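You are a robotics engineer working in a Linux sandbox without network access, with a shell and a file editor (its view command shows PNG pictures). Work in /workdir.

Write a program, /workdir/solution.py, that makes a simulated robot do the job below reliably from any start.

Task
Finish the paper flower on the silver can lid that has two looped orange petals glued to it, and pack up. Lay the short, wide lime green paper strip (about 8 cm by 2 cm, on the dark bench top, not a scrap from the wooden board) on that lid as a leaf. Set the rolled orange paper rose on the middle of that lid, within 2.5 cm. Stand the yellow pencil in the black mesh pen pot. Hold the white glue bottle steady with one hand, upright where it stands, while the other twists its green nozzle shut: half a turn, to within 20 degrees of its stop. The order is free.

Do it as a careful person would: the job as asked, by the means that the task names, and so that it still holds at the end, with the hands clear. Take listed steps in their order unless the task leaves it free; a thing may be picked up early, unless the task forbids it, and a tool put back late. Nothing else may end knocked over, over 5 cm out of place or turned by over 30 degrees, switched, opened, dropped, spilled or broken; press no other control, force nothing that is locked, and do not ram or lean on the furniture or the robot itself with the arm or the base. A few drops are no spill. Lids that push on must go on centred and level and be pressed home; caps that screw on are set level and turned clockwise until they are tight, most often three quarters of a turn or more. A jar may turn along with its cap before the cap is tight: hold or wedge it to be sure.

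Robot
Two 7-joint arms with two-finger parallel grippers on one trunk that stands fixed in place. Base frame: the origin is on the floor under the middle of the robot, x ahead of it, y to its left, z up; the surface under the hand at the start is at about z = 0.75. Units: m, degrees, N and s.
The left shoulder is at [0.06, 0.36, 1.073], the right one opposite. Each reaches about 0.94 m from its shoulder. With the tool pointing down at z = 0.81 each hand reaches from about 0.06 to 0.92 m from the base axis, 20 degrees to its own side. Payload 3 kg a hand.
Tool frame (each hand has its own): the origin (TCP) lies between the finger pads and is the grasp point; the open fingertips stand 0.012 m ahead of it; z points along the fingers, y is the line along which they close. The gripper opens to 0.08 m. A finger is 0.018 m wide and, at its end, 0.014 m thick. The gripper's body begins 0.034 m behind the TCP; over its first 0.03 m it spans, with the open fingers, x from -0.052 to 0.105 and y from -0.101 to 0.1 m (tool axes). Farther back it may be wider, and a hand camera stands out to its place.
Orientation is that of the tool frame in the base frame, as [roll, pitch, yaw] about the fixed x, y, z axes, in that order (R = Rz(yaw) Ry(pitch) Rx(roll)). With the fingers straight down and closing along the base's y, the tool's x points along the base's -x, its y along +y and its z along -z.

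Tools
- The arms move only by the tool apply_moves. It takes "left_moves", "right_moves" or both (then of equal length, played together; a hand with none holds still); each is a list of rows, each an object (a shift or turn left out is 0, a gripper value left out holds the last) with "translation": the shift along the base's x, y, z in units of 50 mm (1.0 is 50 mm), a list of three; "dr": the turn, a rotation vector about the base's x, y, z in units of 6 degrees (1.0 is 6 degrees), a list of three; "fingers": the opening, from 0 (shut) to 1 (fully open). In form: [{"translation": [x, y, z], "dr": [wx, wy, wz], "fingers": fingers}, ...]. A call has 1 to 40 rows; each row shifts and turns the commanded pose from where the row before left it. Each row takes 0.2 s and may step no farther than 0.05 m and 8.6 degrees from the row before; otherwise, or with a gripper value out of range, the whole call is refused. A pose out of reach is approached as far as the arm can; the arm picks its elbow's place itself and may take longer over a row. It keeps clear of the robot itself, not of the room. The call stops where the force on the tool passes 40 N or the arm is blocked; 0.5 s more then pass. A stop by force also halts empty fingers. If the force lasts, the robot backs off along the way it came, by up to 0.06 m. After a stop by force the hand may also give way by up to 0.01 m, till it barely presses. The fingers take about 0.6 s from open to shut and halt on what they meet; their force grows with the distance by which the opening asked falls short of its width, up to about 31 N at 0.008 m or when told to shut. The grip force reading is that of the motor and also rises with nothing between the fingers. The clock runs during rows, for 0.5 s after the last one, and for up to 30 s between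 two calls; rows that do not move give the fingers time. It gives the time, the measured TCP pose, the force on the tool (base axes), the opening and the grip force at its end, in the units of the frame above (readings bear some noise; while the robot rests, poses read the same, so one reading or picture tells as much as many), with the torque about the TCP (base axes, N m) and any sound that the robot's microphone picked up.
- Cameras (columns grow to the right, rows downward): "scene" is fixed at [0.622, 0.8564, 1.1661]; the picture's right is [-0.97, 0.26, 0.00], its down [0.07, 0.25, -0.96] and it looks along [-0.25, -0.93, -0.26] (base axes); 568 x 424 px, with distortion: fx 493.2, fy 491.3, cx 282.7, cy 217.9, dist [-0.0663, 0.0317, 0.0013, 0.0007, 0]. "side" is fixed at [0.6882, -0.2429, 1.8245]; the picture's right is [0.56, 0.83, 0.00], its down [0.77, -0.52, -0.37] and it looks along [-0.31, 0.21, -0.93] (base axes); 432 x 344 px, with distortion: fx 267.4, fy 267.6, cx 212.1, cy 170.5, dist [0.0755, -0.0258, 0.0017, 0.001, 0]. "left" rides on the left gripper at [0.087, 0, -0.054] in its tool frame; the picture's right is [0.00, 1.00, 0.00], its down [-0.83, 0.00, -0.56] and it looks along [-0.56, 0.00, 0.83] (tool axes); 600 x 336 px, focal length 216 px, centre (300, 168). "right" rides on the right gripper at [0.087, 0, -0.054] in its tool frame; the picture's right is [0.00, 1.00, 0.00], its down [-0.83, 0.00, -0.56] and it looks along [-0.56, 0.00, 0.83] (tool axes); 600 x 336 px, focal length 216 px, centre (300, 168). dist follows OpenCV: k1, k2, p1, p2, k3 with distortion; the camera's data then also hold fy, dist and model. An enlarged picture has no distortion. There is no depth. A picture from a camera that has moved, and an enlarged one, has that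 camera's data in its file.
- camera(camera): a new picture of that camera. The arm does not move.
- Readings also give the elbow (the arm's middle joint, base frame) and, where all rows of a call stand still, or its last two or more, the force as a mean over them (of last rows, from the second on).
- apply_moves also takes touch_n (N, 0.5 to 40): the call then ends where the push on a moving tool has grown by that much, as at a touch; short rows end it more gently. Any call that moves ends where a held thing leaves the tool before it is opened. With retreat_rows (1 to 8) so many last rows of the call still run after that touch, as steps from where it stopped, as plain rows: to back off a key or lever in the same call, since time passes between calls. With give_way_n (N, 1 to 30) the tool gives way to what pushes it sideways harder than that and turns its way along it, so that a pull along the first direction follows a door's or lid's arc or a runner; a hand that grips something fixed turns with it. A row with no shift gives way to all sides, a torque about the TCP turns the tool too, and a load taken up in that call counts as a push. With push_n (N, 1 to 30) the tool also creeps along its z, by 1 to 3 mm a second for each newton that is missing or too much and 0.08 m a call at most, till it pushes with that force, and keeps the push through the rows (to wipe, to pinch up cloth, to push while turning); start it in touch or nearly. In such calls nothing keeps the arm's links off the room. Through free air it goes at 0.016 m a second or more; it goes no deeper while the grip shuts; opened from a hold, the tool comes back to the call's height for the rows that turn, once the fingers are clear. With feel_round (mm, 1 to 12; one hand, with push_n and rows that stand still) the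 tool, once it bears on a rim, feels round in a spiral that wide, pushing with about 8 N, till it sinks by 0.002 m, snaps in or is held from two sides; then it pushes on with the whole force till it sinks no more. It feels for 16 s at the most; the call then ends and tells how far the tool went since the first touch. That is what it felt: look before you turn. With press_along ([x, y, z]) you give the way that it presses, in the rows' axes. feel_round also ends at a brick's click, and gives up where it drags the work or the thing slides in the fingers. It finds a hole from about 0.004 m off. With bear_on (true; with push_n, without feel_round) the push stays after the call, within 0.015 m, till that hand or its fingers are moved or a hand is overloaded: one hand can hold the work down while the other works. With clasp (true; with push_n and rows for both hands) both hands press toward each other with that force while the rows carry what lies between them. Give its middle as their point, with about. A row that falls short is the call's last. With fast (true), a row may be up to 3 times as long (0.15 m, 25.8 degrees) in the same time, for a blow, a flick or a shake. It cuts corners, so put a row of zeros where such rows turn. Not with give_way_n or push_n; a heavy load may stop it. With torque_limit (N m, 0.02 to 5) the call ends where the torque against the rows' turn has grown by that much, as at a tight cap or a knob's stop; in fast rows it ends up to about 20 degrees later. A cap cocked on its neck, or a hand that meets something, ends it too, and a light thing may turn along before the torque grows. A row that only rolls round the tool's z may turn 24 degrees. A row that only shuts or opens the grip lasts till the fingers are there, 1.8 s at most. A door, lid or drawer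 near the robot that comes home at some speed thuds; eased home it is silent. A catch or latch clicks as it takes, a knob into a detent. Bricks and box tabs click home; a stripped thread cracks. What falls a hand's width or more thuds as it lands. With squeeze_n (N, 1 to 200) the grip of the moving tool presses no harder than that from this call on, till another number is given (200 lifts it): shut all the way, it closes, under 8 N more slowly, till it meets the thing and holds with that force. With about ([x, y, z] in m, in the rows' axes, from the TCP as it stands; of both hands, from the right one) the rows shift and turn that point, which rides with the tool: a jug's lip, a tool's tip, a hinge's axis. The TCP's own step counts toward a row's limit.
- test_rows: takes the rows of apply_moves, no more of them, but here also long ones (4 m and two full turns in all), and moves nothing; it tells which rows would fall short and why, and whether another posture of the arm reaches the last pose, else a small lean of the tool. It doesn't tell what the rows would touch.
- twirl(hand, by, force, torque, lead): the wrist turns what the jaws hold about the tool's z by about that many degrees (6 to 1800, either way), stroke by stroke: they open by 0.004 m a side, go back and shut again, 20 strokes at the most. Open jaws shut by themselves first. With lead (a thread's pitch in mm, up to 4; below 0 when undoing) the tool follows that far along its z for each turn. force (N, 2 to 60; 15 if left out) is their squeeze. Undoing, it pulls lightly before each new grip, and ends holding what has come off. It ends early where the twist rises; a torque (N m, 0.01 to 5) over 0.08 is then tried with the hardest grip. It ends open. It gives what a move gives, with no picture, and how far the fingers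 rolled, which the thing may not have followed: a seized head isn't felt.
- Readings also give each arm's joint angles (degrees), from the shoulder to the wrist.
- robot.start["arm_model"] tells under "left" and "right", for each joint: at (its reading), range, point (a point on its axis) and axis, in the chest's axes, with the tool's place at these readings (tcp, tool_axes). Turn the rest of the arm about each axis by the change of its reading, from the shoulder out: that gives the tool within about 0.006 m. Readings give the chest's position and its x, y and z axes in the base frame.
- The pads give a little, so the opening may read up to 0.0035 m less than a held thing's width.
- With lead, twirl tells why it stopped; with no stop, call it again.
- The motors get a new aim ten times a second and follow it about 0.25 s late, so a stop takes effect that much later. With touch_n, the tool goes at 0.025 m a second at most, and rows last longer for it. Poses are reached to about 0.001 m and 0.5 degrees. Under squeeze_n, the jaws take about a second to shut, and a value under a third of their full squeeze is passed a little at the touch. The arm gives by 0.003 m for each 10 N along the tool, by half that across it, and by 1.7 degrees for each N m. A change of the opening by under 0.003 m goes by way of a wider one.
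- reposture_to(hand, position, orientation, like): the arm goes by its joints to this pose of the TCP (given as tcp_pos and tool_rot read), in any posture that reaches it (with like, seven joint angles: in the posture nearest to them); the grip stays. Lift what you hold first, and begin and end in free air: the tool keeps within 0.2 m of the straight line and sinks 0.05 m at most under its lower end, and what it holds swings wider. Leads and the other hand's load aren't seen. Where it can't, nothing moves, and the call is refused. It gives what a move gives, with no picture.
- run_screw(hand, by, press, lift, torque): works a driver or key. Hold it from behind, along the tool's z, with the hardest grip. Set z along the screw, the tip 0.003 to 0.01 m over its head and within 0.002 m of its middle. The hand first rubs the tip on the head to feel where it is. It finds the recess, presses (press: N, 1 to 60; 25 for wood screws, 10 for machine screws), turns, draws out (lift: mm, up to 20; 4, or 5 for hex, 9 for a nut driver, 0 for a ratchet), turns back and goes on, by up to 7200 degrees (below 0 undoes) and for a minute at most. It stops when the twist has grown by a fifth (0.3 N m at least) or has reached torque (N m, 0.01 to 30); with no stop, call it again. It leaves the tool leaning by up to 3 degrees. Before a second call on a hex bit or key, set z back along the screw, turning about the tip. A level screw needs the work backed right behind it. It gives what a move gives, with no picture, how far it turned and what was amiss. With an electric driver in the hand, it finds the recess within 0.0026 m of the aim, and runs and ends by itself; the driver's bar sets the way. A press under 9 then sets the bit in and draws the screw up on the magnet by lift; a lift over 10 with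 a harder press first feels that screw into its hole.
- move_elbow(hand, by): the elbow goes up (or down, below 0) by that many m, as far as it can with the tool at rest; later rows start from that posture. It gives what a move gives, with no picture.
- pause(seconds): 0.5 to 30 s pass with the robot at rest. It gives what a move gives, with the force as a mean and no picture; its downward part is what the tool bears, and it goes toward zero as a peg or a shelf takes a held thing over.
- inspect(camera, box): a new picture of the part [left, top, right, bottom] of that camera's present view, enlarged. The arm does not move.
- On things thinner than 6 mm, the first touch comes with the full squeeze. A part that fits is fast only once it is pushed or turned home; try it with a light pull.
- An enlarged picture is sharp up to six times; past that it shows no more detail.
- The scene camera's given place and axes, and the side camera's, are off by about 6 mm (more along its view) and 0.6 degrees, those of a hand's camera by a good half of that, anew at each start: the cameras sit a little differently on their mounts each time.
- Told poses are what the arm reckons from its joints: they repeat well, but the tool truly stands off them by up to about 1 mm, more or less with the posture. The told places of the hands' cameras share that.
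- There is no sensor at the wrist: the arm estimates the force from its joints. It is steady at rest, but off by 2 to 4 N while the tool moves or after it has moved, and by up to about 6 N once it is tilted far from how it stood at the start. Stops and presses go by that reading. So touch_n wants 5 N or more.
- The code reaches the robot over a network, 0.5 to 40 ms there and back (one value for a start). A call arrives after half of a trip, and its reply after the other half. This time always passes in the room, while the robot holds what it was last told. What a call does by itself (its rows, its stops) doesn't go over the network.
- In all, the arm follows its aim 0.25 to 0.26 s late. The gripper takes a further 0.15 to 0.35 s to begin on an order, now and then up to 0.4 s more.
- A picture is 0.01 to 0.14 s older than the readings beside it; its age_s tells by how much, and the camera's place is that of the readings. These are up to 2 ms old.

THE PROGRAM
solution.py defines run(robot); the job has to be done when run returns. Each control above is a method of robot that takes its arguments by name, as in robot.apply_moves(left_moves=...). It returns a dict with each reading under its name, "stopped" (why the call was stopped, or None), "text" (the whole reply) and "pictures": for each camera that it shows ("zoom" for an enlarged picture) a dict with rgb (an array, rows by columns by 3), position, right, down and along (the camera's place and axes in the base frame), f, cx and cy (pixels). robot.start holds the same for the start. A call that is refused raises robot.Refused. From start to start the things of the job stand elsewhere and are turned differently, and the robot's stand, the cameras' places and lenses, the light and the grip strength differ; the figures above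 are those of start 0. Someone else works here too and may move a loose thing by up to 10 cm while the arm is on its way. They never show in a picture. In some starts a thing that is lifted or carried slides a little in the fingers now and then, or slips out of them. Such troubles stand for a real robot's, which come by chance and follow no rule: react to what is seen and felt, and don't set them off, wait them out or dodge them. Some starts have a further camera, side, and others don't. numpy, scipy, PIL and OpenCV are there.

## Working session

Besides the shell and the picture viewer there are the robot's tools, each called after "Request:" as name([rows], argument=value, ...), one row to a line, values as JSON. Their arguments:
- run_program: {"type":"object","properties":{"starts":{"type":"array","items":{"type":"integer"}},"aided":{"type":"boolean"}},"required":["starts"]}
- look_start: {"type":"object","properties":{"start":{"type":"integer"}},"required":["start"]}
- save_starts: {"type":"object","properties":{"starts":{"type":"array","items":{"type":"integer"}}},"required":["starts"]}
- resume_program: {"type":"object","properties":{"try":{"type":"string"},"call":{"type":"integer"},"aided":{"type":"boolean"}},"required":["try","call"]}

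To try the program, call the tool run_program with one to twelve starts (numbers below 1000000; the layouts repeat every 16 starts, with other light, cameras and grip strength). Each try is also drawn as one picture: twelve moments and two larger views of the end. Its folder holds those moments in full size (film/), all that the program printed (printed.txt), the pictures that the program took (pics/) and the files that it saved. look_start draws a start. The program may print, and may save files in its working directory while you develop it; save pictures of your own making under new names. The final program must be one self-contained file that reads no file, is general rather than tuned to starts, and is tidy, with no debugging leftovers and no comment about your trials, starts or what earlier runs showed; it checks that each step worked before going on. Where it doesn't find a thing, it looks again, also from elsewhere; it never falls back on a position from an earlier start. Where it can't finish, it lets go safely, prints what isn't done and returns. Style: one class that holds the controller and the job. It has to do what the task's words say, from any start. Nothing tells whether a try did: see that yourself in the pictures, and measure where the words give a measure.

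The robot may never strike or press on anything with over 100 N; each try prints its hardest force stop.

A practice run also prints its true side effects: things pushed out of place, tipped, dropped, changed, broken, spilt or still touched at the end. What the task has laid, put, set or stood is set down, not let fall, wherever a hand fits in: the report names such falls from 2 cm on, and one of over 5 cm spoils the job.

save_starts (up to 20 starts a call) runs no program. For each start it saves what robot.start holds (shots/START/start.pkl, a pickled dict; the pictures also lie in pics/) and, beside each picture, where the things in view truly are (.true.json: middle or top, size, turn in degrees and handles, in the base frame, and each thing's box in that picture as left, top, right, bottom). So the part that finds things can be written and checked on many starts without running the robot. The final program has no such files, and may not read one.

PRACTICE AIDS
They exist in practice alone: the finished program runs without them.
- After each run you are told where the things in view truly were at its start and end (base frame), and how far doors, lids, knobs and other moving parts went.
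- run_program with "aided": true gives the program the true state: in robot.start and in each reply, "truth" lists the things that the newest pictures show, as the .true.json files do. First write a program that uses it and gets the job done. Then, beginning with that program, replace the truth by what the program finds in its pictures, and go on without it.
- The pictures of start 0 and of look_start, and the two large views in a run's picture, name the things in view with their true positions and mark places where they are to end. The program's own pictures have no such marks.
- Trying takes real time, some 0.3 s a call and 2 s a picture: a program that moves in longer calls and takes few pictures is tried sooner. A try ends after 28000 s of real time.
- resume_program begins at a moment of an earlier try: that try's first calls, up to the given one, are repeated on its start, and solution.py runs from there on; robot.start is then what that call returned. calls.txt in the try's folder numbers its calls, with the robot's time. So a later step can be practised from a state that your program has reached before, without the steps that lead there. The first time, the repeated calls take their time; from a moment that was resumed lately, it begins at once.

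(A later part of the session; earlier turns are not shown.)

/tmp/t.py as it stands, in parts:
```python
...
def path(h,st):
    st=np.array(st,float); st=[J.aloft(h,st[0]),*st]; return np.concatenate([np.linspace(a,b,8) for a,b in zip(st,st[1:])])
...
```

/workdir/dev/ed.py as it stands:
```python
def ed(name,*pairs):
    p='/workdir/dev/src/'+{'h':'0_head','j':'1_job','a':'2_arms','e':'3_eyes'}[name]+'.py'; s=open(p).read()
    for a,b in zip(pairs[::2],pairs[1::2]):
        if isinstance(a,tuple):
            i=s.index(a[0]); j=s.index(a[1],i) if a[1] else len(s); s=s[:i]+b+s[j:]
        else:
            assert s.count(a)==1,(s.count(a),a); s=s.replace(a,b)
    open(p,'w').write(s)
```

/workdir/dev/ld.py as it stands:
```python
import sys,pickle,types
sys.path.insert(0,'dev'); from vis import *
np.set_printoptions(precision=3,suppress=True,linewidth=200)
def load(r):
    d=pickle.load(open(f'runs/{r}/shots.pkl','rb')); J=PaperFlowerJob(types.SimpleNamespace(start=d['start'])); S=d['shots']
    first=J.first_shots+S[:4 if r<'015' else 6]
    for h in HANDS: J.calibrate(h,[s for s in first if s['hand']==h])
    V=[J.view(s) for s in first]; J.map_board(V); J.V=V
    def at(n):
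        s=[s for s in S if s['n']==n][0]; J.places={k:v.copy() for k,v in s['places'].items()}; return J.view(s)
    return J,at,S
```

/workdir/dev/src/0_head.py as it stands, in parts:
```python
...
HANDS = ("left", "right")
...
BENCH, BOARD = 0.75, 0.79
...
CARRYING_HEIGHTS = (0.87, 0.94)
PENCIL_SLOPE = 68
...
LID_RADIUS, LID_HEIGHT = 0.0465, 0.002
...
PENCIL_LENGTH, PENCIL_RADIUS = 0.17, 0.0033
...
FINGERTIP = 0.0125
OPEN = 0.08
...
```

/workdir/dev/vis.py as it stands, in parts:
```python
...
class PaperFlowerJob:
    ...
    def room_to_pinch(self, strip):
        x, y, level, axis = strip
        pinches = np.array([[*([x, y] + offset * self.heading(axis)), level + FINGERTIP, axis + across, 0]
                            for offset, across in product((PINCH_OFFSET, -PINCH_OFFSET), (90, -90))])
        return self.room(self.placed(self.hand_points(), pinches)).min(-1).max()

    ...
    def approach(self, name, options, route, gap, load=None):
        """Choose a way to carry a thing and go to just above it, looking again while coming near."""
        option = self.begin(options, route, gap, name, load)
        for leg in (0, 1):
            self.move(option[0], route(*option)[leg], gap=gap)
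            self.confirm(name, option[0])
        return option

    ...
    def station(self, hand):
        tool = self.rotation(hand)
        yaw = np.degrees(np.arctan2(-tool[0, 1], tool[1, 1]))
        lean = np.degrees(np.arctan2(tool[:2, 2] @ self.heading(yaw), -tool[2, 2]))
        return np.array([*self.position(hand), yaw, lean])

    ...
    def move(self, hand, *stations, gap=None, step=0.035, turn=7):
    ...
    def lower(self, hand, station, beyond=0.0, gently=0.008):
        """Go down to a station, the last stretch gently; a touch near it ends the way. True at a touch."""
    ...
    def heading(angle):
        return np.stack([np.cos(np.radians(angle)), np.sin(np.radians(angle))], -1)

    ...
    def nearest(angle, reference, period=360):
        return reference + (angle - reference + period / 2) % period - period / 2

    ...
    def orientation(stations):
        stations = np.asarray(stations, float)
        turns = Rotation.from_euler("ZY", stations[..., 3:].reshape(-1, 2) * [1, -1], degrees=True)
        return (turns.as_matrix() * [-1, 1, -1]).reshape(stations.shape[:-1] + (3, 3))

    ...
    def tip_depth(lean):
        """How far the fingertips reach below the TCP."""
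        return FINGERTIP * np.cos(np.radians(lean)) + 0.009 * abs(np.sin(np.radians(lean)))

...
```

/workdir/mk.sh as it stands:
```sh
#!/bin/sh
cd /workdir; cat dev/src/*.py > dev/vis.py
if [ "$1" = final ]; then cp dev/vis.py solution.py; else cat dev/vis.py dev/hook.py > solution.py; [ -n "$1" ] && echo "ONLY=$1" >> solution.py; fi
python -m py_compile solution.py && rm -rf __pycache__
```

```bash
cd /workdir && cat > /tmp/e5.py <<'E'
import sys; sys.path.insert(0,'dev')
from ed import ed
ed('j',
('        # With the rose on the lid already','        room = self.room_to_pinch(self.places["strip"])\n        if room'),'''        # Where the pleat goes on the lid: radius, bearing from the petals, and the way the flat end points.
        if "rose" in self.set_down:
            spots = [(0.043, 180 + 22 * side, 90 * side) for side in (1, -1)]
        else:
            spots = [(0.033, 180 + swing, swing + skew) for swing, skew in product((-45, -20, 20, 45), (-20, 20))]

        def route(_hand, offset, across, height, spot):
            (x, y, level, axis), lid = self.places["strip"], self.places["lid"]
            pinch = [x, y] + offset * self.heading(axis)
            goal = lid[:2] + spot[0] * self.heading(lid[3] + spot[1])
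            start = [axis + across + 180 * (offset > 0), 0]
            end = [self.nearest(lid[3] + spot[2] + across, start[0]), 0]
            return [[*pinch, level + 0.18, *start], [*pinch, level + 0.055, *start], [*pinch, level + FINGERTIP, *start],
                    [*pinch, height, *start], [*lid[:2], max(height, 0.91), *end],
                    [*goal, BOARD + 0.06, *end], [*goal, BOARD + LID_HEIGHT + FINGERTIP, *end]]

        options = list(product(HANDS, offsets, (90, -90), CARRYING_HEIGHTS, spots))
''',
('        def route(_hand, yaw, height):\n            (x, y, level, _), lid = self.places["rose"]','        hand, stations = option[0], route(*option)\n        if self.lower'),'''        def route(_hand, yaw, lean, height, flip):
            (x, y, level, _), lid = self.places["rose"], self.places["lid"]
            goal, grip = lid[:2] + 0.002 * self.heading(lid[3]), self.tip_depth(lean) + 0.0035
            start, end = [yaw, lean], [self.nearest(lid[3] + flip, yaw), lean]
            return [[x, y, level + 0.17, *start], [x, y, level + 0.07, *start], [x, y, level + grip, *start],
                    [x, y, height, *start], [*goal, max(height, 0.91), *end],
                    [*goal, BOARD + 0.06, *end], [*goal, BOARD + LID_HEIGHT + grip + 0.0005, *end]]

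        options = product(HANDS, range(0, 360, 30), (0, 20), CARRYING_HEIGHTS, (0, 180))
        option = self.approach("rose", options, route, OPEN)
''',
'''        x, y, _, yaw, _ = self.station(hand)
        self.move(hand, [x, y, BOARD + 0.18, yaw, 0])
''','''        x, y, _, yaw, lean = self.station(hand)
        self.move(hand, [x, y, BOARD + 0.18, yaw, lean])
''',
('        reach, slope = ','        hand, stations = option[0], route(*option)\n        self.lower(hand, stations[2])\n        if not 0.002'),'''
        def foot(lean, offset):
            """Where the pencil's far end is in the tool frame, when it is picked up that way."""
            reach = [PENCIL_LENGTH / 2 + offset, 0, PENCIL_RADIUS - self.tip_depth(lean)]
            return self.orientation([0, 0, 0, 0, lean]).T @ reach

        def route(_hand, flip, turn, lean, offset):
            (x, y, _, axis), pot = self.places["pencil"], self.places["pot"]
            start, end = [axis + flip, lean], [axis + flip + turn, lean - PENCIL_SLOPE]
            grip = [x, y] - offset * self.heading(start[0])
            goal = [*(pot[:2] + 0.014 * self.heading(end[0])), BENCH + 0.009]
            goal -= self.orientation([0, 0, 0, *end]) @ foot(lean, offset)
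            return [[*grip, BENCH + 0.19, *start], [*grip, BENCH + 0.07, *start],
                    [*grip, BENCH + self.tip_depth(lean) + 0.0005, *start], [*grip, BENCH + 0.2, *start],
                    [*(goal[:2] + 0.15 * self.heading(end[0])), goal[2] + 0.17, *end],
                    [*goal[:2], goal[2] + 0.13, *end], [*goal, *end]]

        options = product(HANDS, (0, 180), range(-150, 151, 50), (12, -15), (0.042, 0.062))
        option = self.approach("pencil", options, route, 0.03, lambda *each: np.linspace(0, foot(*each[3:]), 8))
''')
ed('h','TRAVEL = 1.08\n','TRAVEL = 1.08\nCARRYING_HEIGHTS = (0.87, 0.94)\nPENCIL_SLOPE = 68\n')
ed('a','''            ways = sorted(ways, key=lambda way: way[0])[:30]
''','',
'seeds = max(8, 60 // len(ways))','seeds = max(4, 60 // len(ways))',
'''                            + 1.5 * self.tried.count((target, option))
''','''                            + 1.5 * self.tried.count((target, option)) + 0.03 * np.abs(path[:, 4]).mean()
''')
E
python /tmp/e5.py; ./mk.sh; sed -i 's/g.uniform(-.025,.14)+sy/g.uniform(-.025,.1)+sy/' dev/mc.py; timeout 560 python dev/mc.py 60 stand_pencil,lay_strip,set_rose | cut -c1-200
```

```text
stand_pencil none 0 [] cost [2.  3.8 5.5]
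lay_strip none 1 [41] cost [0.8  1.62 4.7 ]
    41 {'strip': [0.48, -0.15, 178.0], 'pencil': [0.34, 0.03, 175.62], 'pot': [0.45, -0.04, 0.0], 'bottle': [0.53, -0.25, 49.96]}
set_rose none 0 [] cost [0.5 1.2 1.4]
124.44402408599854
```

```bash
cd /workdir && cat mk.sh && wc -l dev/src/*.py && cat dev/src/0_head.py && cat dev/src/1_job.py
```

```text
#!/bin/sh
cd /workdir; cat dev/src/*.py > dev/vis.py
if [ "$1" = final ]; then cp dev/vis.py solution.py; else cat dev/vis.py dev/hook.py > solution.py; [ -n "$1" ] && echo "ONLY=$1" >> solution.py; fi
python -m py_compile solution.py && rm -rf __pycache__
   78 dev/src/0_head.py
  363 dev/src/1_job.py
  316 dev/src/2_arms.py
  395 dev/src/3_eyes.py
    4 dev/src/4_tail.py
 1156 total
"""Finish the paper flower, stand the pencil in its pot and twist the glue bottle shut.

Units are metres and degrees, in the base frame.
A station is a tool pose [x, y, z, yaw, lean]. At yaw 0 and lean 0 the fingers point down and close
along y, with the camera on the robot's side; a negative lean raises the camera.
A place is where a thing stands: [x, y, height of what it stands on, direction].
"""
from contextlib import suppress
from itertools import product

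import cv2
import numpy as np
from scipy import ndimage
from scipy.spatial.transform import Rotation

HANDS = ("left", "right")
OTHER = {"left": "right", "right": "left"}
SIDE = {"left": 1.0, "right": -1.0}

BENCH, BOARD = 0.75, 0.79
WORK_AREA = np.array([[0.12, -0.66], [0.98, 0.66]])
TRAVEL = 1.08
CARRYING_HEIGHTS = (0.87, 0.94)
PENCIL_SLOPE = 68
VOXEL = 0.01
ATTEMPTS = 8

# Sizes of the things; heights are taken from what they stand on.
STRIP_LENGTH, STRIP_WIDTH = 0.083, 0.019
PINCH_OFFSET = 0.018
LID_RADIUS, LID_HEIGHT = 0.0465, 0.002
ROSE_RADIUS, ROSE_HEIGHT = 0.027, 0.023
PENCIL_LENGTH, PENCIL_RADIUS = 0.17, 0.0033
POT_RADIUS, POT_HEIGHT = 0.04, 0.098
BOTTLE_WIDTH, BOTTLE_DEPTH, BOTTLE_HEIGHT = 0.054, 0.028, 0.15
SHOULDER_HEIGHT, COLLAR_HEIGHT, WING_HEIGHT = 0.087, 0.119, 0.129

# The hand, in the tool frame.
FINGERTIP = 0.0125
OPEN = 0.08
ARM_RADIUS = 0.06
CAMERA = np.array([0.0866, 0.0, -0.0542])
# Edges of an open finger that show against its pad and the background: two ends, number of samples.
FINGER_EDGES = (
    ([0.009, 0.049, 0.0048], [0.009, 0.0491, -0.0052], 6),
    ([0.0075, 0.0466, -0.0078], [-0.007, 0.0479, -0.0064], 6),
    ([0.009, 0.0426, 0.0086], [0.009, 0.0484, 0.0085], 4),
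    ([-0.009, 0.0492, -0.0054], [-0.009, 0.0444, -0.006], 4),
    ([0.009, 0.0533, 0.0088], [0.009, 0.0507, 0.0089], 2),
)
EASY_POSTURE = np.array([0.0, -10.0, 0.0, 115.0, 0.0, 80.0, -45.0])

# Stations of the left hand; the right hand's are their mirror images.
PARK = [0.3, 0.56, 1.2, 30.0, 0.0]
SURVEY = [[0.46, 0.22, 1.13, 0.0, -34.0], [0.6, 0.1, 1.13, 0.0, -34.0], [0.66, 0.2, 1.08, -70.0, -10.0]]
SECOND_SURVEY = [[0.42, 0.05, 1.1, -35.0, -25.0], [0.58, 0.0, 1.1, -15.0, -5.0], [0.42, 0.38, 1.1, 0.0, -25.0]]


class PaperFlowerJob:
    """Eyes, arms and the job. A step that goes wrong raises RuntimeError and is begun anew."""

    def __init__(self, robot):
        self.robot = robot
        self.readings = dict(robot.start)
        self.random = np.random.default_rng(0)
        self.first_shots = [self.shot(hand, robot.start["pictures"][hand]) for hand in HANDS]
        self.camera_shift = {}
        self.colour_gain = {}
        self.board = self.scraps = self.free_space = None
        self.places = {}
        self.parked = set()
        self.gripping = set()
        self.tried = []
        self.way_back = None
        self.lifted = set()
        self.set_down = set()
        self.wings_when_open = None
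        self.nozzle_turn = 0.0

    # ------------------------------------------------------------------ the job

    def run(self):
        leaf = "lay the strip on the lid", self.lay_strip
        steps = [
            ("twist the glue nozzle shut", self.shut_glue),
            ("stand the pencil in the pot", self.stand_pencil),
            leaf,
            ("set the rose on the lid", self.set_rose),
            leaf,  # once more, to see that the rose has left the strip in place
            ("take the hands away", lambda: [self.park(hand) for hand in HANDS]),
        ]
        done = {what: self.attempt(what, step) for what, step in steps}
        undone = [what for what in done if not done[what]]
        print("Not done: " + "; ".join(undone) if undone else "All done.")

    def attempt(self, what, step):
        """Try a step until it has checked its own result, letting go safely after each setback."""
        self.tried = []
        for _ in range(ATTEMPTS):
            try:
                self.survey()
                step()
                return True
            except (RuntimeError, self.robot.Refused) as setback:
                print(f"Could not yet {what}: {setback}")
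                self.let_go()
        return False

    def shut_glue(self):
        self.locate("bottle")
        self.read_nozzle(self.look_down_on("bottle"))
        if self.nozzle_turn > 168:
            return
        holder, angle, flip = self.plan_glue()
        twister = OTHER[holder]
        for station in self.holding(holder, angle)[:2]:
            self.move(holder, station, gap=OPEN)
        self.begin([(twister, angle, flip)], self.twisting, 0.034, "bottle", beside=self.joints(holder))
        self.move(twister, self.twisting(twister, angle, flip)[0], gap=0.034)
        self.read_nozzle(self.confirm("bottle", twister))
        self.move(holder, *self.holding(holder, angle)[1:], step=0.012)
        width = BOTTLE_DEPTH if abs(self.nearest(angle, 0, 180)) < 45 else BOTTLE_WIDTH
        if abs(self.grip(holder, 12) - width) > 0.007:
            raise RuntimeError("the hand does not have the bottle")
        unturned = self.find_wings(twister) + self.nozzle_turn
        for _ in range(4):
            self.stroke(twister, angle, flip)
            self.nozzle_turn = self.nearest(unturned - self.find_wings(twister), self.nozzle_turn + 50, 180)
            if self.nozzle_turn > 173:
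                break
        self.step_off_strip(holder)
        self.withdraw(holder, rise=False)
        self.move(twister, self.twisting(twister, angle, flip)[0])
        self.read_nozzle(self.confirm("bottle", twister))
        self.park(twister)
        self.withdraw(holder)
        if self.nozzle_turn < 168:
            raise RuntimeError("the nozzle is short of its stop")

    def holding(self, _hand, angle):
        """The way to a level grip on the bottle's body, at an angle to its wide side."""
        x, y, _, axis = self.places["bottle"]
        ahead = self.heading(axis + angle)
        grip = [x, y] - 0.003 * abs(np.cos(np.radians(angle))) * ahead
        pose = [axis + angle + 180, -84]
        return [[*(grip - 0.06 * ahead), BENCH + 0.2, *pose], [*(grip - 0.06 * ahead), BENCH + 0.062, *pose],
                [*grip, BENCH + 0.057, *pose]]

    def twisting(self, _hand, angle, flip):
        """A look at the nozzle and one clockwise stroke on it that clears the holding hand's camera."""
        x, y, _, axis = self.places["bottle"]
        yaw, half = axis + angle + 180 + flip, min(47, (188 - self.nozzle_turn) / 2)
        above, grip = BENCH + 0.205, BENCH + WING_HEIGHT + 0.006
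        return [self.overhead([x, y], BENCH + 0.31, yaw), [x, y, above, yaw + half, 0],
                [x, y, grip, yaw + half, 0], [x, y, grip, yaw - half, 0], [x, y, above, yaw - half, 0]]

    def plan_glue(self):
        """Choose the holding hand and its side together with the twisting hand's stroke, and bring it in."""
        plans = []
        holds = [(hand, side + skew) for hand, side, skew in product(HANDS, range(0, 360, 90), (0, -12, 12))]
        for cost, (holder, angle), postures in self.rank(holds, self.holding, OPEN, "bottle", each=1):
            twists = [(OTHER[holder], angle, flip) for flip in (0, 180)]
            cost += abs(self.nearest(angle, 0, 90)) / 8
            for more, (_, _, flip), _ in self.rank(twists, self.twisting, 0.034, "bottle", beside=postures[-1], each=1):
                plans.append((cost + more + flip / 90, holder, angle, flip))
        if not plans:
            raise RuntimeError("there is no room for both hands at the bottle")
        _, holder, angle, flip = min(plans)
        self.begin([(holder, angle)], self.holding, OPEN, "bottle")
        return holder, angle, flip

    def stroke(self, hand, angle, flip):
        look, above, first, last, away = self.twisting(hand, angle, flip)
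        self.move(hand, above, gap=0.034)
        self.move(hand, first, step=0.015)
        if not 0.011 < self.grip(hand, 10) < 0.023:
            raise RuntimeError("the fingers do not have the nozzle")
        self.move(hand, last, turn=5)
        self.release(hand, 0.034)
        self.move(hand, away, look)

    def read_nozzle(self, view):
        """Note the free bottle's exact place and how far its nozzle has turned on it."""
        middle, axis, wings = self.measure_bottle(view)
        axis = self.nearest(axis, self.places["bottle"][3], 180)
        self.places["bottle"] = np.array([*middle, BENCH, axis])
        if self.wings_when_open is None:
            self.wings_when_open = axis - wings
        self.nozzle_turn = self.nearest(axis - wings - self.wings_when_open, self.nozzle_turn + 50, 180)

    def find_wings(self, hand):
        """Note the held bottle's exact place, and tell the direction of its nozzle's wings."""
        middle, _, wings = self.measure_bottle(self.confirm("bottle", hand))
        self.places["bottle"][:2] = middle
        return wings

    def step_off_strip(self, hand):
        """If the held bottle stands on the strip, set it down right beside it."""
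        if "strip" not in self.places:
            return
        strip = self.places["strip"]
        axes = self.heading(strip[3] + np.array([0, 90]))
        feet = np.array([middle - strip[:2] for name, middle, *_ in self.solids() if name == "bottle"]) @ axes.T
        clear = np.array([STRIP_LENGTH, STRIP_WIDTH]) / 2 + BOTTLE_DEPTH / 2
        if (np.abs(feet) < clear).all(1).any():
            side = np.copysign(1, feet[:, 1].sum())
            shift = side * (clear[1] + 0.005 - min(side * feet[:, 1])) * axes[1]
            way = self.station(hand) + [[0, 0, 0.004, 0, 0], [*shift, 0.004, 0, 0], [*shift, 0, 0, 0]]
            self.move(hand, *way, step=0.002)
            self.places["bottle"][:2] += shift

    def lay_strip(self):
        """Pinch a pleat into one end of the strip, and lay the flat end where the rose will rest on it."""
        self.locate("lid")
        if "strip" in self.set_down and self.leaf_shows(self.look_down_on("lid")):
            return
        self.locate("strip")
        offsets, gap = (PINCH_OFFSET, -PINCH_OFFSET), 0.02
        if "strip" in self.lifted:
            offsets, gap = (self.find_pleat(self.look_down_on("strip")),), 0.014
        # Where the pleat goes on the lid: radius, bearing from the petals, and the way the flat end points.
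        if "rose" in self.set_down:
            spots = [(0.043, 180 + 22 * side, 90 * side) for side in (1, -1)]
        else:
            spots = [(0.033, 180 + swing, swing + skew) for swing, skew in product((-45, -20, 20, 45), (-20, 20))]

        def route(_hand, offset, across, height, spot):
            (x, y, level, axis), lid = self.places["strip"], self.places["lid"]
            pinch = [x, y] + offset * self.heading(axis)
            goal = lid[:2] + spot[0] * self.heading(lid[3] + spot[1])
            start = [axis + across + 180 * (offset > 0), 0]
            end = [self.nearest(lid[3] + spot[2] + across, start[0]), 0]
            return [[*pinch, level + 0.18, *start], [*pinch, level + 0.055, *start], [*pinch, level + FINGERTIP, *start],
                    [*pinch, height, *start], [*lid[:2], max(height, 0.91), *end],
                    [*goal, BOARD + 0.06, *end], [*goal, BOARD + LID_HEIGHT + FINGERTIP, *end]]

        options = list(product(HANDS, offsets, (90, -90), CARRYING_HEIGHTS, spots))
        room = self.room_to_pinch(self.places["strip"])
        if room < 0.008 or (room < 0.03 and not self.rank(options, route, gap, "strip")):
            self.drag_strip_free()
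        option = self.approach("strip", options, route, gap)
        hand, stations = option[0], route(*option)
        self.touch_down(hand, stations[2])
        self.apply(hand, [{}, {}], push_n=7)
        if self.grip(hand, 200) < 0.0006:
            self.apply(hand, [{"translation": [0, 0, 0.1]}])
            raise RuntimeError("the pinch missed the strip")
        self.carry("strip", hand, stations[2:5], 0.0005)
        self.aim_at("lid", hand)
        self.move(hand, *route(*option)[4:6], step=0.02)
        self.touch_down(hand, route(*option)[6])
        self.apply(hand, [{"translation": [0, 0, 0.03]}])
        self.put_down("strip", hand, 0.01)
        if not self.leaf_shows(self.look_at_lid(hand)):
            raise RuntimeError("the strip does not lie on the lid")

    def room_to_pinch(self, strip):
        x, y, level, axis = strip
        pinches = np.array([[*([x, y] + offset * self.heading(axis)), level + FINGERTIP, axis + across, 0]
                            for offset, across in product((PINCH_OFFSET, -PINCH_OFFSET), (90, -90))])
        return self.room(self.placed(self.hand_points(), pinches)).min(-1).max()

    def drag_strip_free(self):
        """Slide the strip away by one end, under the shut fingertips, where a neighbour leaves no room."""
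        def route(_hand, end, swing, yaw, lean):
            x, y, level, axis = self.places["strip"]
            press = [x, y] + 0.03 * self.heading(axis + end)
            goal = press + 0.11 * self.heading(axis + end + swing)
            z = level + self.tip_depth(lean)
            return [[*press, z + 0.17, yaw, lean], [*press, z + 0.05, yaw, lean], [*press, z, yaw, lean],
                    [*goal, z, yaw, lean], [*goal, z + 0.17, yaw, lean]]

        strip = self.places["strip"]
        pulls = [(end, swing) for end, swing in product((0, 180), (0, -40, 40))
                 if self.room_to_pinch(strip + [*(0.11 * self.heading(strip[3] + end + swing)), 0, 0]) > 0.02]
        options = [(hand, *pull, yaw, lean)
                   for hand, pull, yaw, lean in product(HANDS, pulls, range(0, 360, 30), (0, 25))]
        option = self.begin(options, route, 0.0, "strip")
        hand, stations = option[0], route(*option)
        self.move(hand, *stations[:2], gap=0.0)
        self.touch_down(hand, stations[2])
        goal = [*stations[3][:2], *self.station(hand)[2:]]
        self.apply(hand, self.rows(hand, [goal], 0.006, 5), push_n=4, press_along=[0, 0, -1])
        self.move(hand, stations[4])
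        self.withdraw(hand)
        self.places["strip"][:2] += np.subtract(stations[3], stations[2])[:2]
        self.look_down_on("strip")
        if self.room_to_pinch(self.places["strip"]) < 0.008:
            raise RuntimeError("the strip is still hemmed in")

    def set_rose(self):
        self.locate("lid", "rose")
        if "rose" in self.set_down and self.distance("rose", "lid") < 0.018:
            return

        def route(_hand, yaw, lean, height, flip):
            (x, y, level, _), lid = self.places["rose"], self.places["lid"]
            goal, grip = lid[:2] + 0.002 * self.heading(lid[3]), self.tip_depth(lean) + 0.0035
            start, end = [yaw, lean], [self.nearest(lid[3] + flip, yaw), lean]
            return [[x, y, level + 0.17, *start], [x, y, level + 0.07, *start], [x, y, level + grip, *start],
                    [x, y, height, *start], [*goal, max(height, 0.91), *end],
                    [*goal, BOARD + 0.06, *end], [*goal, BOARD + LID_HEIGHT + grip + 0.0005, *end]]

        options = product(HANDS, range(0, 360, 30), (0, 20), CARRYING_HEIGHTS, (0, 180))
        option = self.approach("rose", options, route, OPEN)
        hand, stations = option[0], route(*option)
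        if self.lower(hand, stations[2], gently=0.022) or not 0.035 < self.grip(hand, 5) < 0.062:
            raise RuntimeError("the fingers do not have the rose")
        self.carry("rose", hand, stations[2:5], 0.03)
        self.aim_at("lid", hand)
        self.move(hand, *route(*option)[4:6], step=0.02)
        self.lower(hand, route(*option)[6])
        self.put_down("rose", hand, self.gap(hand) + 0.016)
        view = self.look_at_lid(hand)
        if not self.update("rose", [view], self.places["lid"][:2]) or self.distance("rose", "lid") > 0.018:
            raise RuntimeError("the rose is not on the middle of the lid")

    def look_at_lid(self, hand):
        x, y, _, yaw, lean = self.station(hand)
        self.move(hand, [x, y, BOARD + 0.18, yaw, lean])
        return self.confirm("lid", hand)

    def stand_pencil(self):
        self.locate("pot")
        if "pencil" in self.lifted and self.pencil_in_pot():
            return
        self.locate("pencil")

        def foot(lean, offset):
            """Where the pencil's far end is in the tool frame, when it is picked up that way."""
            reach = [PENCIL_LENGTH / 2 + offset, 0, PENCIL_RADIUS - self.tip_depth(lean)]
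            return self.orientation([0, 0, 0, 0, lean]).T @ reach

        def route(_hand, flip, turn, lean, offset):
            (x, y, _, axis), pot = self.places["pencil"], self.places["pot"]
            start, end = [axis + flip, lean], [axis + flip + turn, lean - PENCIL_SLOPE]
            grip = [x, y] - offset * self.heading(start[0])
            goal = [*(pot[:2] + 0.014 * self.heading(end[0])), BENCH + 0.009]
            goal -= self.orientation([0, 0, 0, *end]) @ foot(lean, offset)
            return [[*grip, BENCH + 0.19, *start], [*grip, BENCH + 0.07, *start],
                    [*grip, BENCH + self.tip_depth(lean) + 0.0005, *start], [*grip, BENCH + 0.2, *start],
                    [*(goal[:2] + 0.15 * self.heading(end[0])), goal[2] + 0.17, *end],
                    [*goal[:2], goal[2] + 0.13, *end], [*goal, *end]]

        options = product(HANDS, (0, 180), range(-150, 151, 50), (12, -15), (0.042, 0.062))
        option = self.approach("pencil", options, route, 0.03, lambda *each: np.linspace(0, foot(*each[3:]), 8))
        hand, stations = option[0], route(*option)
        self.lower(hand, stations[2])
        if not 0.002 < self.grip(hand, 25) < 0.01:
            raise RuntimeError("the fingers do not have the pencil")
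        self.carry("pencil", hand, stations[2:5], 0.002)
        self.aim_at("pot", hand)
        self.move(hand, route(*option)[5], step=0.025)
        self.lower(hand, route(*option)[6])
        self.put_down("pencil", hand, 0.03)
        if not self.pencil_in_pot():
            raise RuntimeError("the pencil does not stand in the pot")

    def pencil_in_pot(self):
        """Seen from two sides, the pencil has to be inside the pot and to stick out of it."""
        views = [self.look_down_on("pot")]
        hand = views[0]["hand"]
        here = self.station(hand)
        for bearing in (here[3] + 60, here[3] - 60):
            self.move(hand, here + [*(0.07 * self.heading(bearing + 180)), 0, 0, 0])
            views.append(self.look(hand))
        middle = self.places["pot"][:2]
        grid = self.grid(middle - 0.07, middle + 0.07, 0.001)
        radius = np.linalg.norm(grid - middle, axis=-1)

        def crosses(z, within):
            yellow = [cv2.dilate(self.level_map(view, "yellow", grid, z), self.disc(2)) for view in views]
            return np.min(yellow, axis=0)[radius < within].max() > 0.5

        return crosses(BENCH + POT_HEIGHT - 0.01, POT_RADIUS) and crosses(BENCH + POT_HEIGHT + 0.01, 0.06)

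    # ------------------------------------------------------------------ picking and placing

    def look_down_on(self, name):
        """Bring a camera right above a thing and correct its place."""
        def route(_hand, yaw):
            return [self.overhead(self.places[name][:2], BENCH + 0.32, yaw)]

        for _ in range(2):
            before = self.places[name][:2]
            hand, yaw = self.begin(product(HANDS, range(0, 360, 30)), route, OPEN)
            self.move(hand, *route(hand, yaw), gap=OPEN)
            view = self.confirm(name, hand, slack=0.15)
            if np.linalg.norm(self.places[name][:2] - before) < 0.015:
                break
        return view

    def approach(self, name, options, route, gap, load=None):
        """Choose a way to carry a thing and go to just above it, looking again while coming near."""
        option = self.begin(options, route, gap, name, load)
        for leg in (0, 1):
            self.move(option[0], route(*option)[leg], gap=gap)
            self.confirm(name, option[0])
        return option

    def carry(self, name, hand, stations, least_gap):
        """Take a gripped thing from the first station along the others."""
        self.lifted.add(name)
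        self.way_back = name, hand, stations[1], self.station(hand), least_gap
        self.move(hand, stations[1], step=0.015)
        self.move(hand, *stations[2:], step=0.025)
        if self.gap(hand) < least_gap:
            raise RuntimeError(f"the {name} slipped out of the fingers")

    def aim_at(self, name, hand):
        """Correct the place of the goal of a carried thing, from higher up if it does not show."""
        for _ in range(2):
            if self.update(name, [self.look(hand)], self.places[name][:2]):
                return
            self.move(hand, self.station(hand) + [0, 0, 0.1, 0, 0], step=0.02)
        del self.places[name]
        raise RuntimeError(f"the {name} is not where it was")

    def put_down(self, name, hand, gap):
        self.release(hand, gap)
        self.way_back = None
        self.set_down.add(name)
        self.places.pop(name, None)
        self.back_off(hand)

    def let_go(self):
        """Put back what is being carried, and take both hands away empty, the upper one first."""
        if self.way_back:
            name, hand, above, origin, least_gap = self.way_back
            self.way_back = None
            self.places.pop(name, None)
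            if self.gap(hand) >= least_gap:
                with suppress(RuntimeError, self.robot.Refused):
                    self.move(hand, self.station(hand) + [0, 0, 0.1, 0, 0], above)
                    self.lower(hand, origin)
        for hand in sorted(HANDS, key=lambda each: -self.position(each)[2]):
            with suppress(RuntimeError, self.robot.Refused):
                self.park(hand)

    def distance(self, first, second):
        return np.linalg.norm(self.places[first][:2] - self.places[second][:2])
```

```bash
cd /workdir && cat dev/src/2_arms.py
```

```text
    # ------------------------------------------------------------------ moving

    def position(self, hand):
        return np.array(self.readings[hand + "_tcp_pos"])

    def rotation(self, hand):
        return Rotation.from_euler("xyz", self.readings[hand + "_tool_rot"], degrees=True).as_matrix()

    def gap(self, hand):
        return self.readings[hand + "_finger_gap"]

    def joints(self, hand):
        return np.array(self.readings[hand + "_joint angles"])

    def station(self, hand):
        tool = self.rotation(hand)
        yaw = np.degrees(np.arctan2(-tool[0, 1], tool[1, 1]))
        lean = np.degrees(np.arctan2(tool[:2, 2] @ self.heading(yaw), -tool[2, 2]))
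        return np.array([*self.position(hand), yaw, lean])

    def rows(self, hand, stations, step, turn):
        """The rows that lead from where the hand is through the stations."""
        rows, last, tool = [], self.station(hand), self.rotation(hand)
        for station in stations:
            station = np.array([*station[:3], self.nearest(station[3], last[3]), station[4]])
            change = station - last
            count = int(max(np.linalg.norm(change[:3]) / step, np.linalg.norm(change[3:]) / turn)) + 1
            for following in self.orientation(np.linspace(last, station, count + 1)[1:]):
                spin = Rotation.from_matrix(following @ tool.T).as_rotvec(degrees=True)
                rows.append({"translation": (change[:3] / count / 0.05).tolist(), "dr": (spin / 6).tolist()})
                tool = following
            last = station
        return rows

    def apply(self, hand, rows, **options):
        """Play rows. True if an awaited touch ended them; any other stop is a setback."""
        self.parked.discard(hand)
        for first in range(0, len(rows), 40):
            reply = self.robot.apply_moves(**{hand + "_moves": rows[first:first + 40]}, **options)
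            self.readings.update(reply)
            if reply["stopped"] and "touch_n" in options and "as was asked" in reply["stopped"]:
                return True
            if reply["stopped"]:
                raise RuntimeError(reply["stopped"])
        return False

    def move(self, hand, *stations, gap=None, step=0.035, turn=7):
        rows = self.rows(hand, stations, step, turn)
        if gap is not None:
            rows[0]["fingers"] = gap / OPEN
            rows += [{}] * (4 - len(rows))
        self.apply(hand, rows)
        if np.linalg.norm(self.position(hand) - stations[-1][:3]) > 0.006:
            raise RuntimeError(f"the {hand} hand fell short")

    def lower(self, hand, station, beyond=0.0, gently=0.008):
        """Go down to a station, the last stretch gently; a touch near it ends the way. True at a touch."""
        self.move(hand, np.add(station, [0, 0, gently, 0, 0]), step=0.012)
        goal = np.subtract(station, [0, 0, beyond, 0, 0])
        for _ in range(3):
            if not self.apply(hand, self.rows(hand, [goal], 0.0014, 5), touch_n=5.5):
                return False
            if self.position(hand)[2] < station[2] + 0.003:
                break
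        return True

    def touch_down(self, hand, station):
        if not self.lower(hand, station, 0.006) or self.position(hand)[2] > station[2] + 0.004:
            raise RuntimeError("the fingertips did not meet the surface where it should be")

    def grip(self, hand, force):
        self.gripping.add(hand)
        self.apply(hand, [{"fingers": 0.0}] * 2, squeeze_n=force)
        return self.gap(hand)

    def release(self, hand, gap):
        self.apply(hand, [{"fingers": min(gap / OPEN, 1.0)}])
        self.gripping.discard(hand)

    def back_off(self, hand):
        """Draw the fingers straight back from what was between them."""
        self.move(hand, self.station(hand) - [*(0.06 * self.rotation(hand)[:, 2]), 0, 0], step=0.015)

    def withdraw(self, hand, rise=True):
        """Open the hand, draw it back and take it up to where it can travel."""
        if hand in self.gripping:
            self.release(hand, self.gap(hand) + 0.016)
            self.back_off(hand)
        here = self.station(hand)
        if rise and here[2] < TRAVEL - 0.01:
            self.move(hand, [*here[:2], max(here[2], 0.95), *here[3:]], self.aloft(hand, here))

    def reposture(self, hand, station, posture):
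        self.withdraw(hand)
        self.parked.discard(hand)
        angles = Rotation.from_matrix(self.orientation(station)).as_euler("xyz", degrees=True)
        reply = self.robot.reposture_to(hand=hand, position=[float(value) for value in station[:3]],
                                        orientation=angles.tolist(), like=posture.tolist())
        self.readings.update(reply)
        if reply["stopped"]:
            raise RuntimeError(reply["stopped"])

    def park(self, hand):
        if hand not in self.parked:
            station = np.array([self.mirrored(PARK, hand)])
            self.reposture(hand, station[0], self.solve(hand, station, EASY_POSTURE[None], 40)[0][0])
            self.parked.add(hand)

    def begin(self, options, route, gap, target=None, load=None, beside=None):
        """Take the best of the options whose route the arm can follow, and go up to its beginning."""
        for _, option, postures in self.rank(options, route, gap, target, load, beside)[:8]:
            hand, stations = option[0], route(*option)
            self.tried.append((target, option))
            if beside is None:
                self.park(OTHER[hand])
            try:
                self.reposture(hand, self.aloft(hand, stations[0]), postures[0])
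            except self.robot.Refused:
                with suppress(self.robot.Refused):
                    self.park(hand)
                continue
            trial = self.robot.test_rows(**{hand + "_moves": self.rows(hand, stations, 0.1, 25)})
            if f"{hand} hand would fall short" not in trial:
                return option
        raise RuntimeError("no hand has a clear way there")

    # ------------------------------------------------------------------ planning

    @staticmethod
    def heading(angle):
        return np.stack([np.cos(np.radians(angle)), np.sin(np.radians(angle))], -1)

    @staticmethod
    def nearest(angle, reference, period=360):
        return reference + (angle - reference + period / 2) % period - period / 2

    @staticmethod
    def mirrored(station, hand):
        return np.multiply(station, [1, SIDE[hand], 1, SIDE[hand], 1])

    @staticmethod
    def orientation(stations):
        stations = np.asarray(stations, float)
        turns = Rotation.from_euler("ZY", stations[..., 3:].reshape(-1, 2) * [1, -1], degrees=True)
        return (turns.as_matrix() * [-1, 1, -1]).reshape(stations.shape[:-1] + (3, 3))

    @staticmethod
    def tip_depth(lean):
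        """How far the fingertips reach below the TCP."""
        return FINGERTIP * np.cos(np.radians(lean)) + 0.009 * abs(np.sin(np.radians(lean)))

    def overhead(self, point, height, yaw):
        """The station that has the camera at a height right above a point."""
        pose = [yaw, -14]
        return [*([*point, height] - self.orientation([0, 0, 0, *pose]) @ CAMERA), *pose]

    def shoulder(self, hand):
        return np.array(self.robot.start["arm_model"][hand]["point"][0][:2])

    def aloft(self, hand, station):
        """The station at travelling height above another, drawn in where the arm would be stretched."""
        reach = station[:2] - self.shoulder(hand)
        point = self.shoulder(hand) + reach * min(1, 0.62 / np.linalg.norm(reach))
        return np.array([*point, max(TRAVEL, station[2]), *station[3:]])

    def forward(self, hand, postures):
        """TCP, tool axes, joint points and joint axes for a batch of postures."""
        model, chest = self.robot.start["arm_model"][hand], self.robot.start
        turn = np.tile(np.transpose(chest["chest axes"]), (len(postures), 1, 1))
        shift = np.tile(chest["chest position"], (len(postures), 1))
        points, axes = [], []
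        for point, axis, angles in zip(model["point"], model["axis"], np.radians(postures - model["at"]).T):
            points.append(turn @ point + shift)
            axes.append(turn @ axis)
            turn = turn @ Rotation.from_rotvec(np.outer(angles, axis)).as_matrix()
            shift = points[-1] - turn @ point
        tool = turn @ np.transpose(model["tool_axes"])
        return turn @ model["tcp"] + shift, tool, np.stack(points, 1), np.stack(axes, 1)

    def solve(self, hand, stations, postures, rounds):
        """Move each posture to its station by damped least squares; also gives what is left to go."""
        low, high = np.transpose(self.robot.start["arm_model"][hand]["range"]) + [[3], [-3]]
        tools = self.orientation(stations)
        for _ in range(rounds):
            tcp, tool, points, axes = self.forward(hand, postures)
            spin = Rotation.from_matrix(tools @ tool.transpose(0, 2, 1)).as_rotvec()
            error = np.concatenate([stations[:, :3] - tcp, 0.3 * spin], 1)
            effect = np.concatenate([np.cross(axes, tcp[:, None] - points), 0.3 * axes], 2)
            damped = effect.transpose(0, 2, 1) @ effect + 0.001 * np.eye(6)
            change = np.degrees(effect @ np.linalg.solve(damped, error[..., None]))[..., 0]
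            change /= np.maximum(1, np.abs(change).max(1, keepdims=True) / 20)
            postures = np.clip(postures + change, low, high)
        return postures, np.linalg.norm(error, axis=1)

    def arm_points(self, hand, postures):
        """The middles of balls that cover the forearm and the wrist."""
        tcp, tool, points, _ = self.forward(hand, postures)
        return np.stack([*np.linspace(points[:, 3], points[:, 4], 6), tcp - 0.2 * tool[:, :, 2]], 1)

    @staticmethod
    def hand_points():
        """Points on the gripper's body, its box, its camera and the wrist, in the tool frame."""
        span = np.linspace(-0.102, 0.102, 13)
        body = [*product((-0.019, 0, 0.019), span, (-0.037,)), *product((-0.019, 0.019), span, (-0.07,)),
                *product((-0.025, 0.025), span, (-0.1, -0.135))]
        box = list(product((-0.035, -0.052), (-0.016, 0, 0.016), (-0.048, -0.083)))
        camera = [(x, y, z) for y in (-0.02, 0, 0.02)
                  for x, z in ((0.098, -0.052), (0.11, -0.071), (0.075, -0.067), (0.048, -0.08))]
        wrist = [(0.045 * np.cos(angle), 0.045 * np.sin(angle), z)
                 for angle in np.radians(range(0, 360, 30)) for z in (-0.11, -0.16, -0.21)]
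        return np.array(body + box + camera + wrist)

    @staticmethod
    def finger_points(gap):
        return np.array([(x, side * (gap / 2 + y), z) for x in (-0.009, 0.009) for side in (1, -1)
                         for y, z in ((0, FINGERTIP), (0.014, FINGERTIP), (0.026, -0.025))])

    def placed(self, points, stations):
        """Points of the tool frame in the base frame, for each station."""
        return stations[..., None, :3] + points @ np.swapaxes(self.orientation(stations), -1, -2)

    def solids(self):
        """Upright cylinders around the known things: name, middle, radius and top."""
        shapes = {
            "bottle": [(-0.013, 0.015, 0.1), (0.013, 0.015, 0.1), (0, BOTTLE_DEPTH / 2, BOTTLE_HEIGHT)],
            "pot": [(0, POT_RADIUS + 0.001, POT_HEIGHT)],
            "rose": [(0, ROSE_RADIUS, ROSE_HEIGHT)],
            "lid": [(0.045, 0.02, 0.026)],
            "pencil": [(along, 0.005, 2 * PENCIL_RADIUS) for along in np.linspace(-0.08, 0.08, 11)],
        }
        if "pencil" in self.set_down and "pencil" not in self.places:
            shapes["pot"].append((0, 0.062, 0.15))
        for name, (x, y, level, direction) in self.places.items():
            for along, radius, height in shapes.get(name, ()):
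                yield name, [x, y] + along * self.heading(direction), radius, level + height

    def room(self, points, ignore=()):
        """How far each point is from the bench and the known things."""
        room = np.full(points.shape[:-1], 1.0) if "bench" in ignore else points[..., 2] - BENCH
        for name, middle, radius, top in self.solids():
            if name not in ignore:
                aside = np.hypot(points[..., 0] - middle[0], points[..., 1] - middle[1]) - radius
                room = np.minimum(room, np.hypot(np.maximum(aside, 0), np.maximum(points[..., 2] - top, 0)))
        return room

    def clutter_room(self, points):
        """How far each point is from whatever else may stand about."""
        if self.free_space is None:
            return points[..., 2] - BENCH
        top = BENCH + VOXEL * self.free_space.shape[2]
        return self.lookup(self.free_space, points) + np.maximum(points[..., 2] - top, 0)

    @staticmethod
    def shortfall(value, ample):
        return np.maximum(1 - value / ample, 0) ** 2

    def hand_cost(self, path, gap, target, load):
        body = self.placed(self.hand_points(), path)
        ends = self.placed(np.array([*self.finger_points(gap), *load]), path)
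        goal = ("pot",) if len(load) else ()
        room = min(self.room(body).min() + 0.002, self.room(ends, ("bench", target, *goal)).min() + 0.002)
        if room < 0.005:
            return np.inf
        ends[..., 2] = np.maximum(ends[..., 2], BOARD + 0.05)
        clutter = self.shortfall(self.clutter_room(np.concatenate([body, ends], 1)), 0.03).sum(1)
        return 4 * self.shortfall(room, 0.025) + 0.2 * clutter.max() + 0.2 * clutter.mean()

    def arm_costs(self, hand, paths, beside):
        """Follow each path from a random posture: what that costs, and the postures on the way."""
        low, high = np.transpose(self.robot.start["arm_model"][hand]["range"])
        low[3] = 30
        postures = EASY_POSTURE + self.random.normal(size=(len(paths), 7)) * [35, 25, 35, 20, 70, 40, 80]
        postures, _ = self.solve(hand, paths[:, 0], np.clip(postures, low, high), 40)
        way, costs = [], np.zeros(len(paths))
        other_shoulder = self.shoulder(OTHER[hand])
        for stations in paths.transpose(1, 0, 2):
            postures, error = self.solve(hand, stations, postures, 4)
            balls = self.arm_points(hand, postures)
            room = self.room(balls).min(1) - ARM_RADIUS
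            if beside is not None:
                other = self.arm_points(OTHER[hand], beside[None])[0]
                apart = np.linalg.norm(balls[:, :, None] - other, axis=-1).min((1, 2))
                room = np.minimum(room, apart - 2 * ARM_RADIUS)
            cost = (4 * self.shortfall(np.minimum(postures - low, high - postures).min(1), 35)
                    + 4 * self.shortfall(room, 0.06)
                    + 100 * self.shortfall(np.linalg.norm(balls[..., :2] - other_shoulder, axis=-1).min(1), 0.36)
                    + 4 * self.shortfall(self.clutter_room(balls).min(1), ARM_RADIUS + 0.04)
                    + np.mean(((postures - EASY_POSTURE)[:, :6] / 70) ** 2, axis=1))
            costs = np.maximum(costs, np.where((error < 0.003) & (room > 0), cost, np.inf))
            way.append(postures)
        return costs, np.stack(way, 1)

    def rank(self, options, route, gap, target=None, load=None, beside=None, each=2):
        """The options that can be carried out, cheapest first: cost, option and the postures on its way."""
        options, ranked = list(options), []
        for hand in HANDS:
            ways = []
            for option in options:
                if option[0] == hand:
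                    stations = np.array(route(*option), float)
                    stations = [self.aloft(hand, stations[0]), *stations]
                    path = np.concatenate([np.linspace(a, b, 8) for a, b in zip(stations, stations[1:])])
                    cost = (self.hand_cost(path, gap, target, load(*option) if load else ())
                            + 1.5 * self.tried.count((target, option)) + 0.03 * np.abs(path[:, 4]).mean()
                            + 0.5 * np.linalg.norm(np.diff(path[8:], axis=0) / [1, 1, 1, 300, 300], axis=1).sum())
                    if np.isfinite(cost):
                        ways.append((cost, option, path))
            if ways:
                seeds = max(4, 60 // len(ways))
                costs, postures = self.arm_costs(hand, np.repeat([way[2] for way in ways], seeds, 0), beside)
                for index, (cost, option, _) in enumerate(ways):
                    for seed in index * seeds + np.argsort(costs[index * seeds:(index + 1) * seeds])[:each]:
                        if np.isfinite(costs[seed]):
                            ranked.append((cost + costs[seed], option, postures[seed]))
        return sorted(ranked, key=lambda entry: entry[0])
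```

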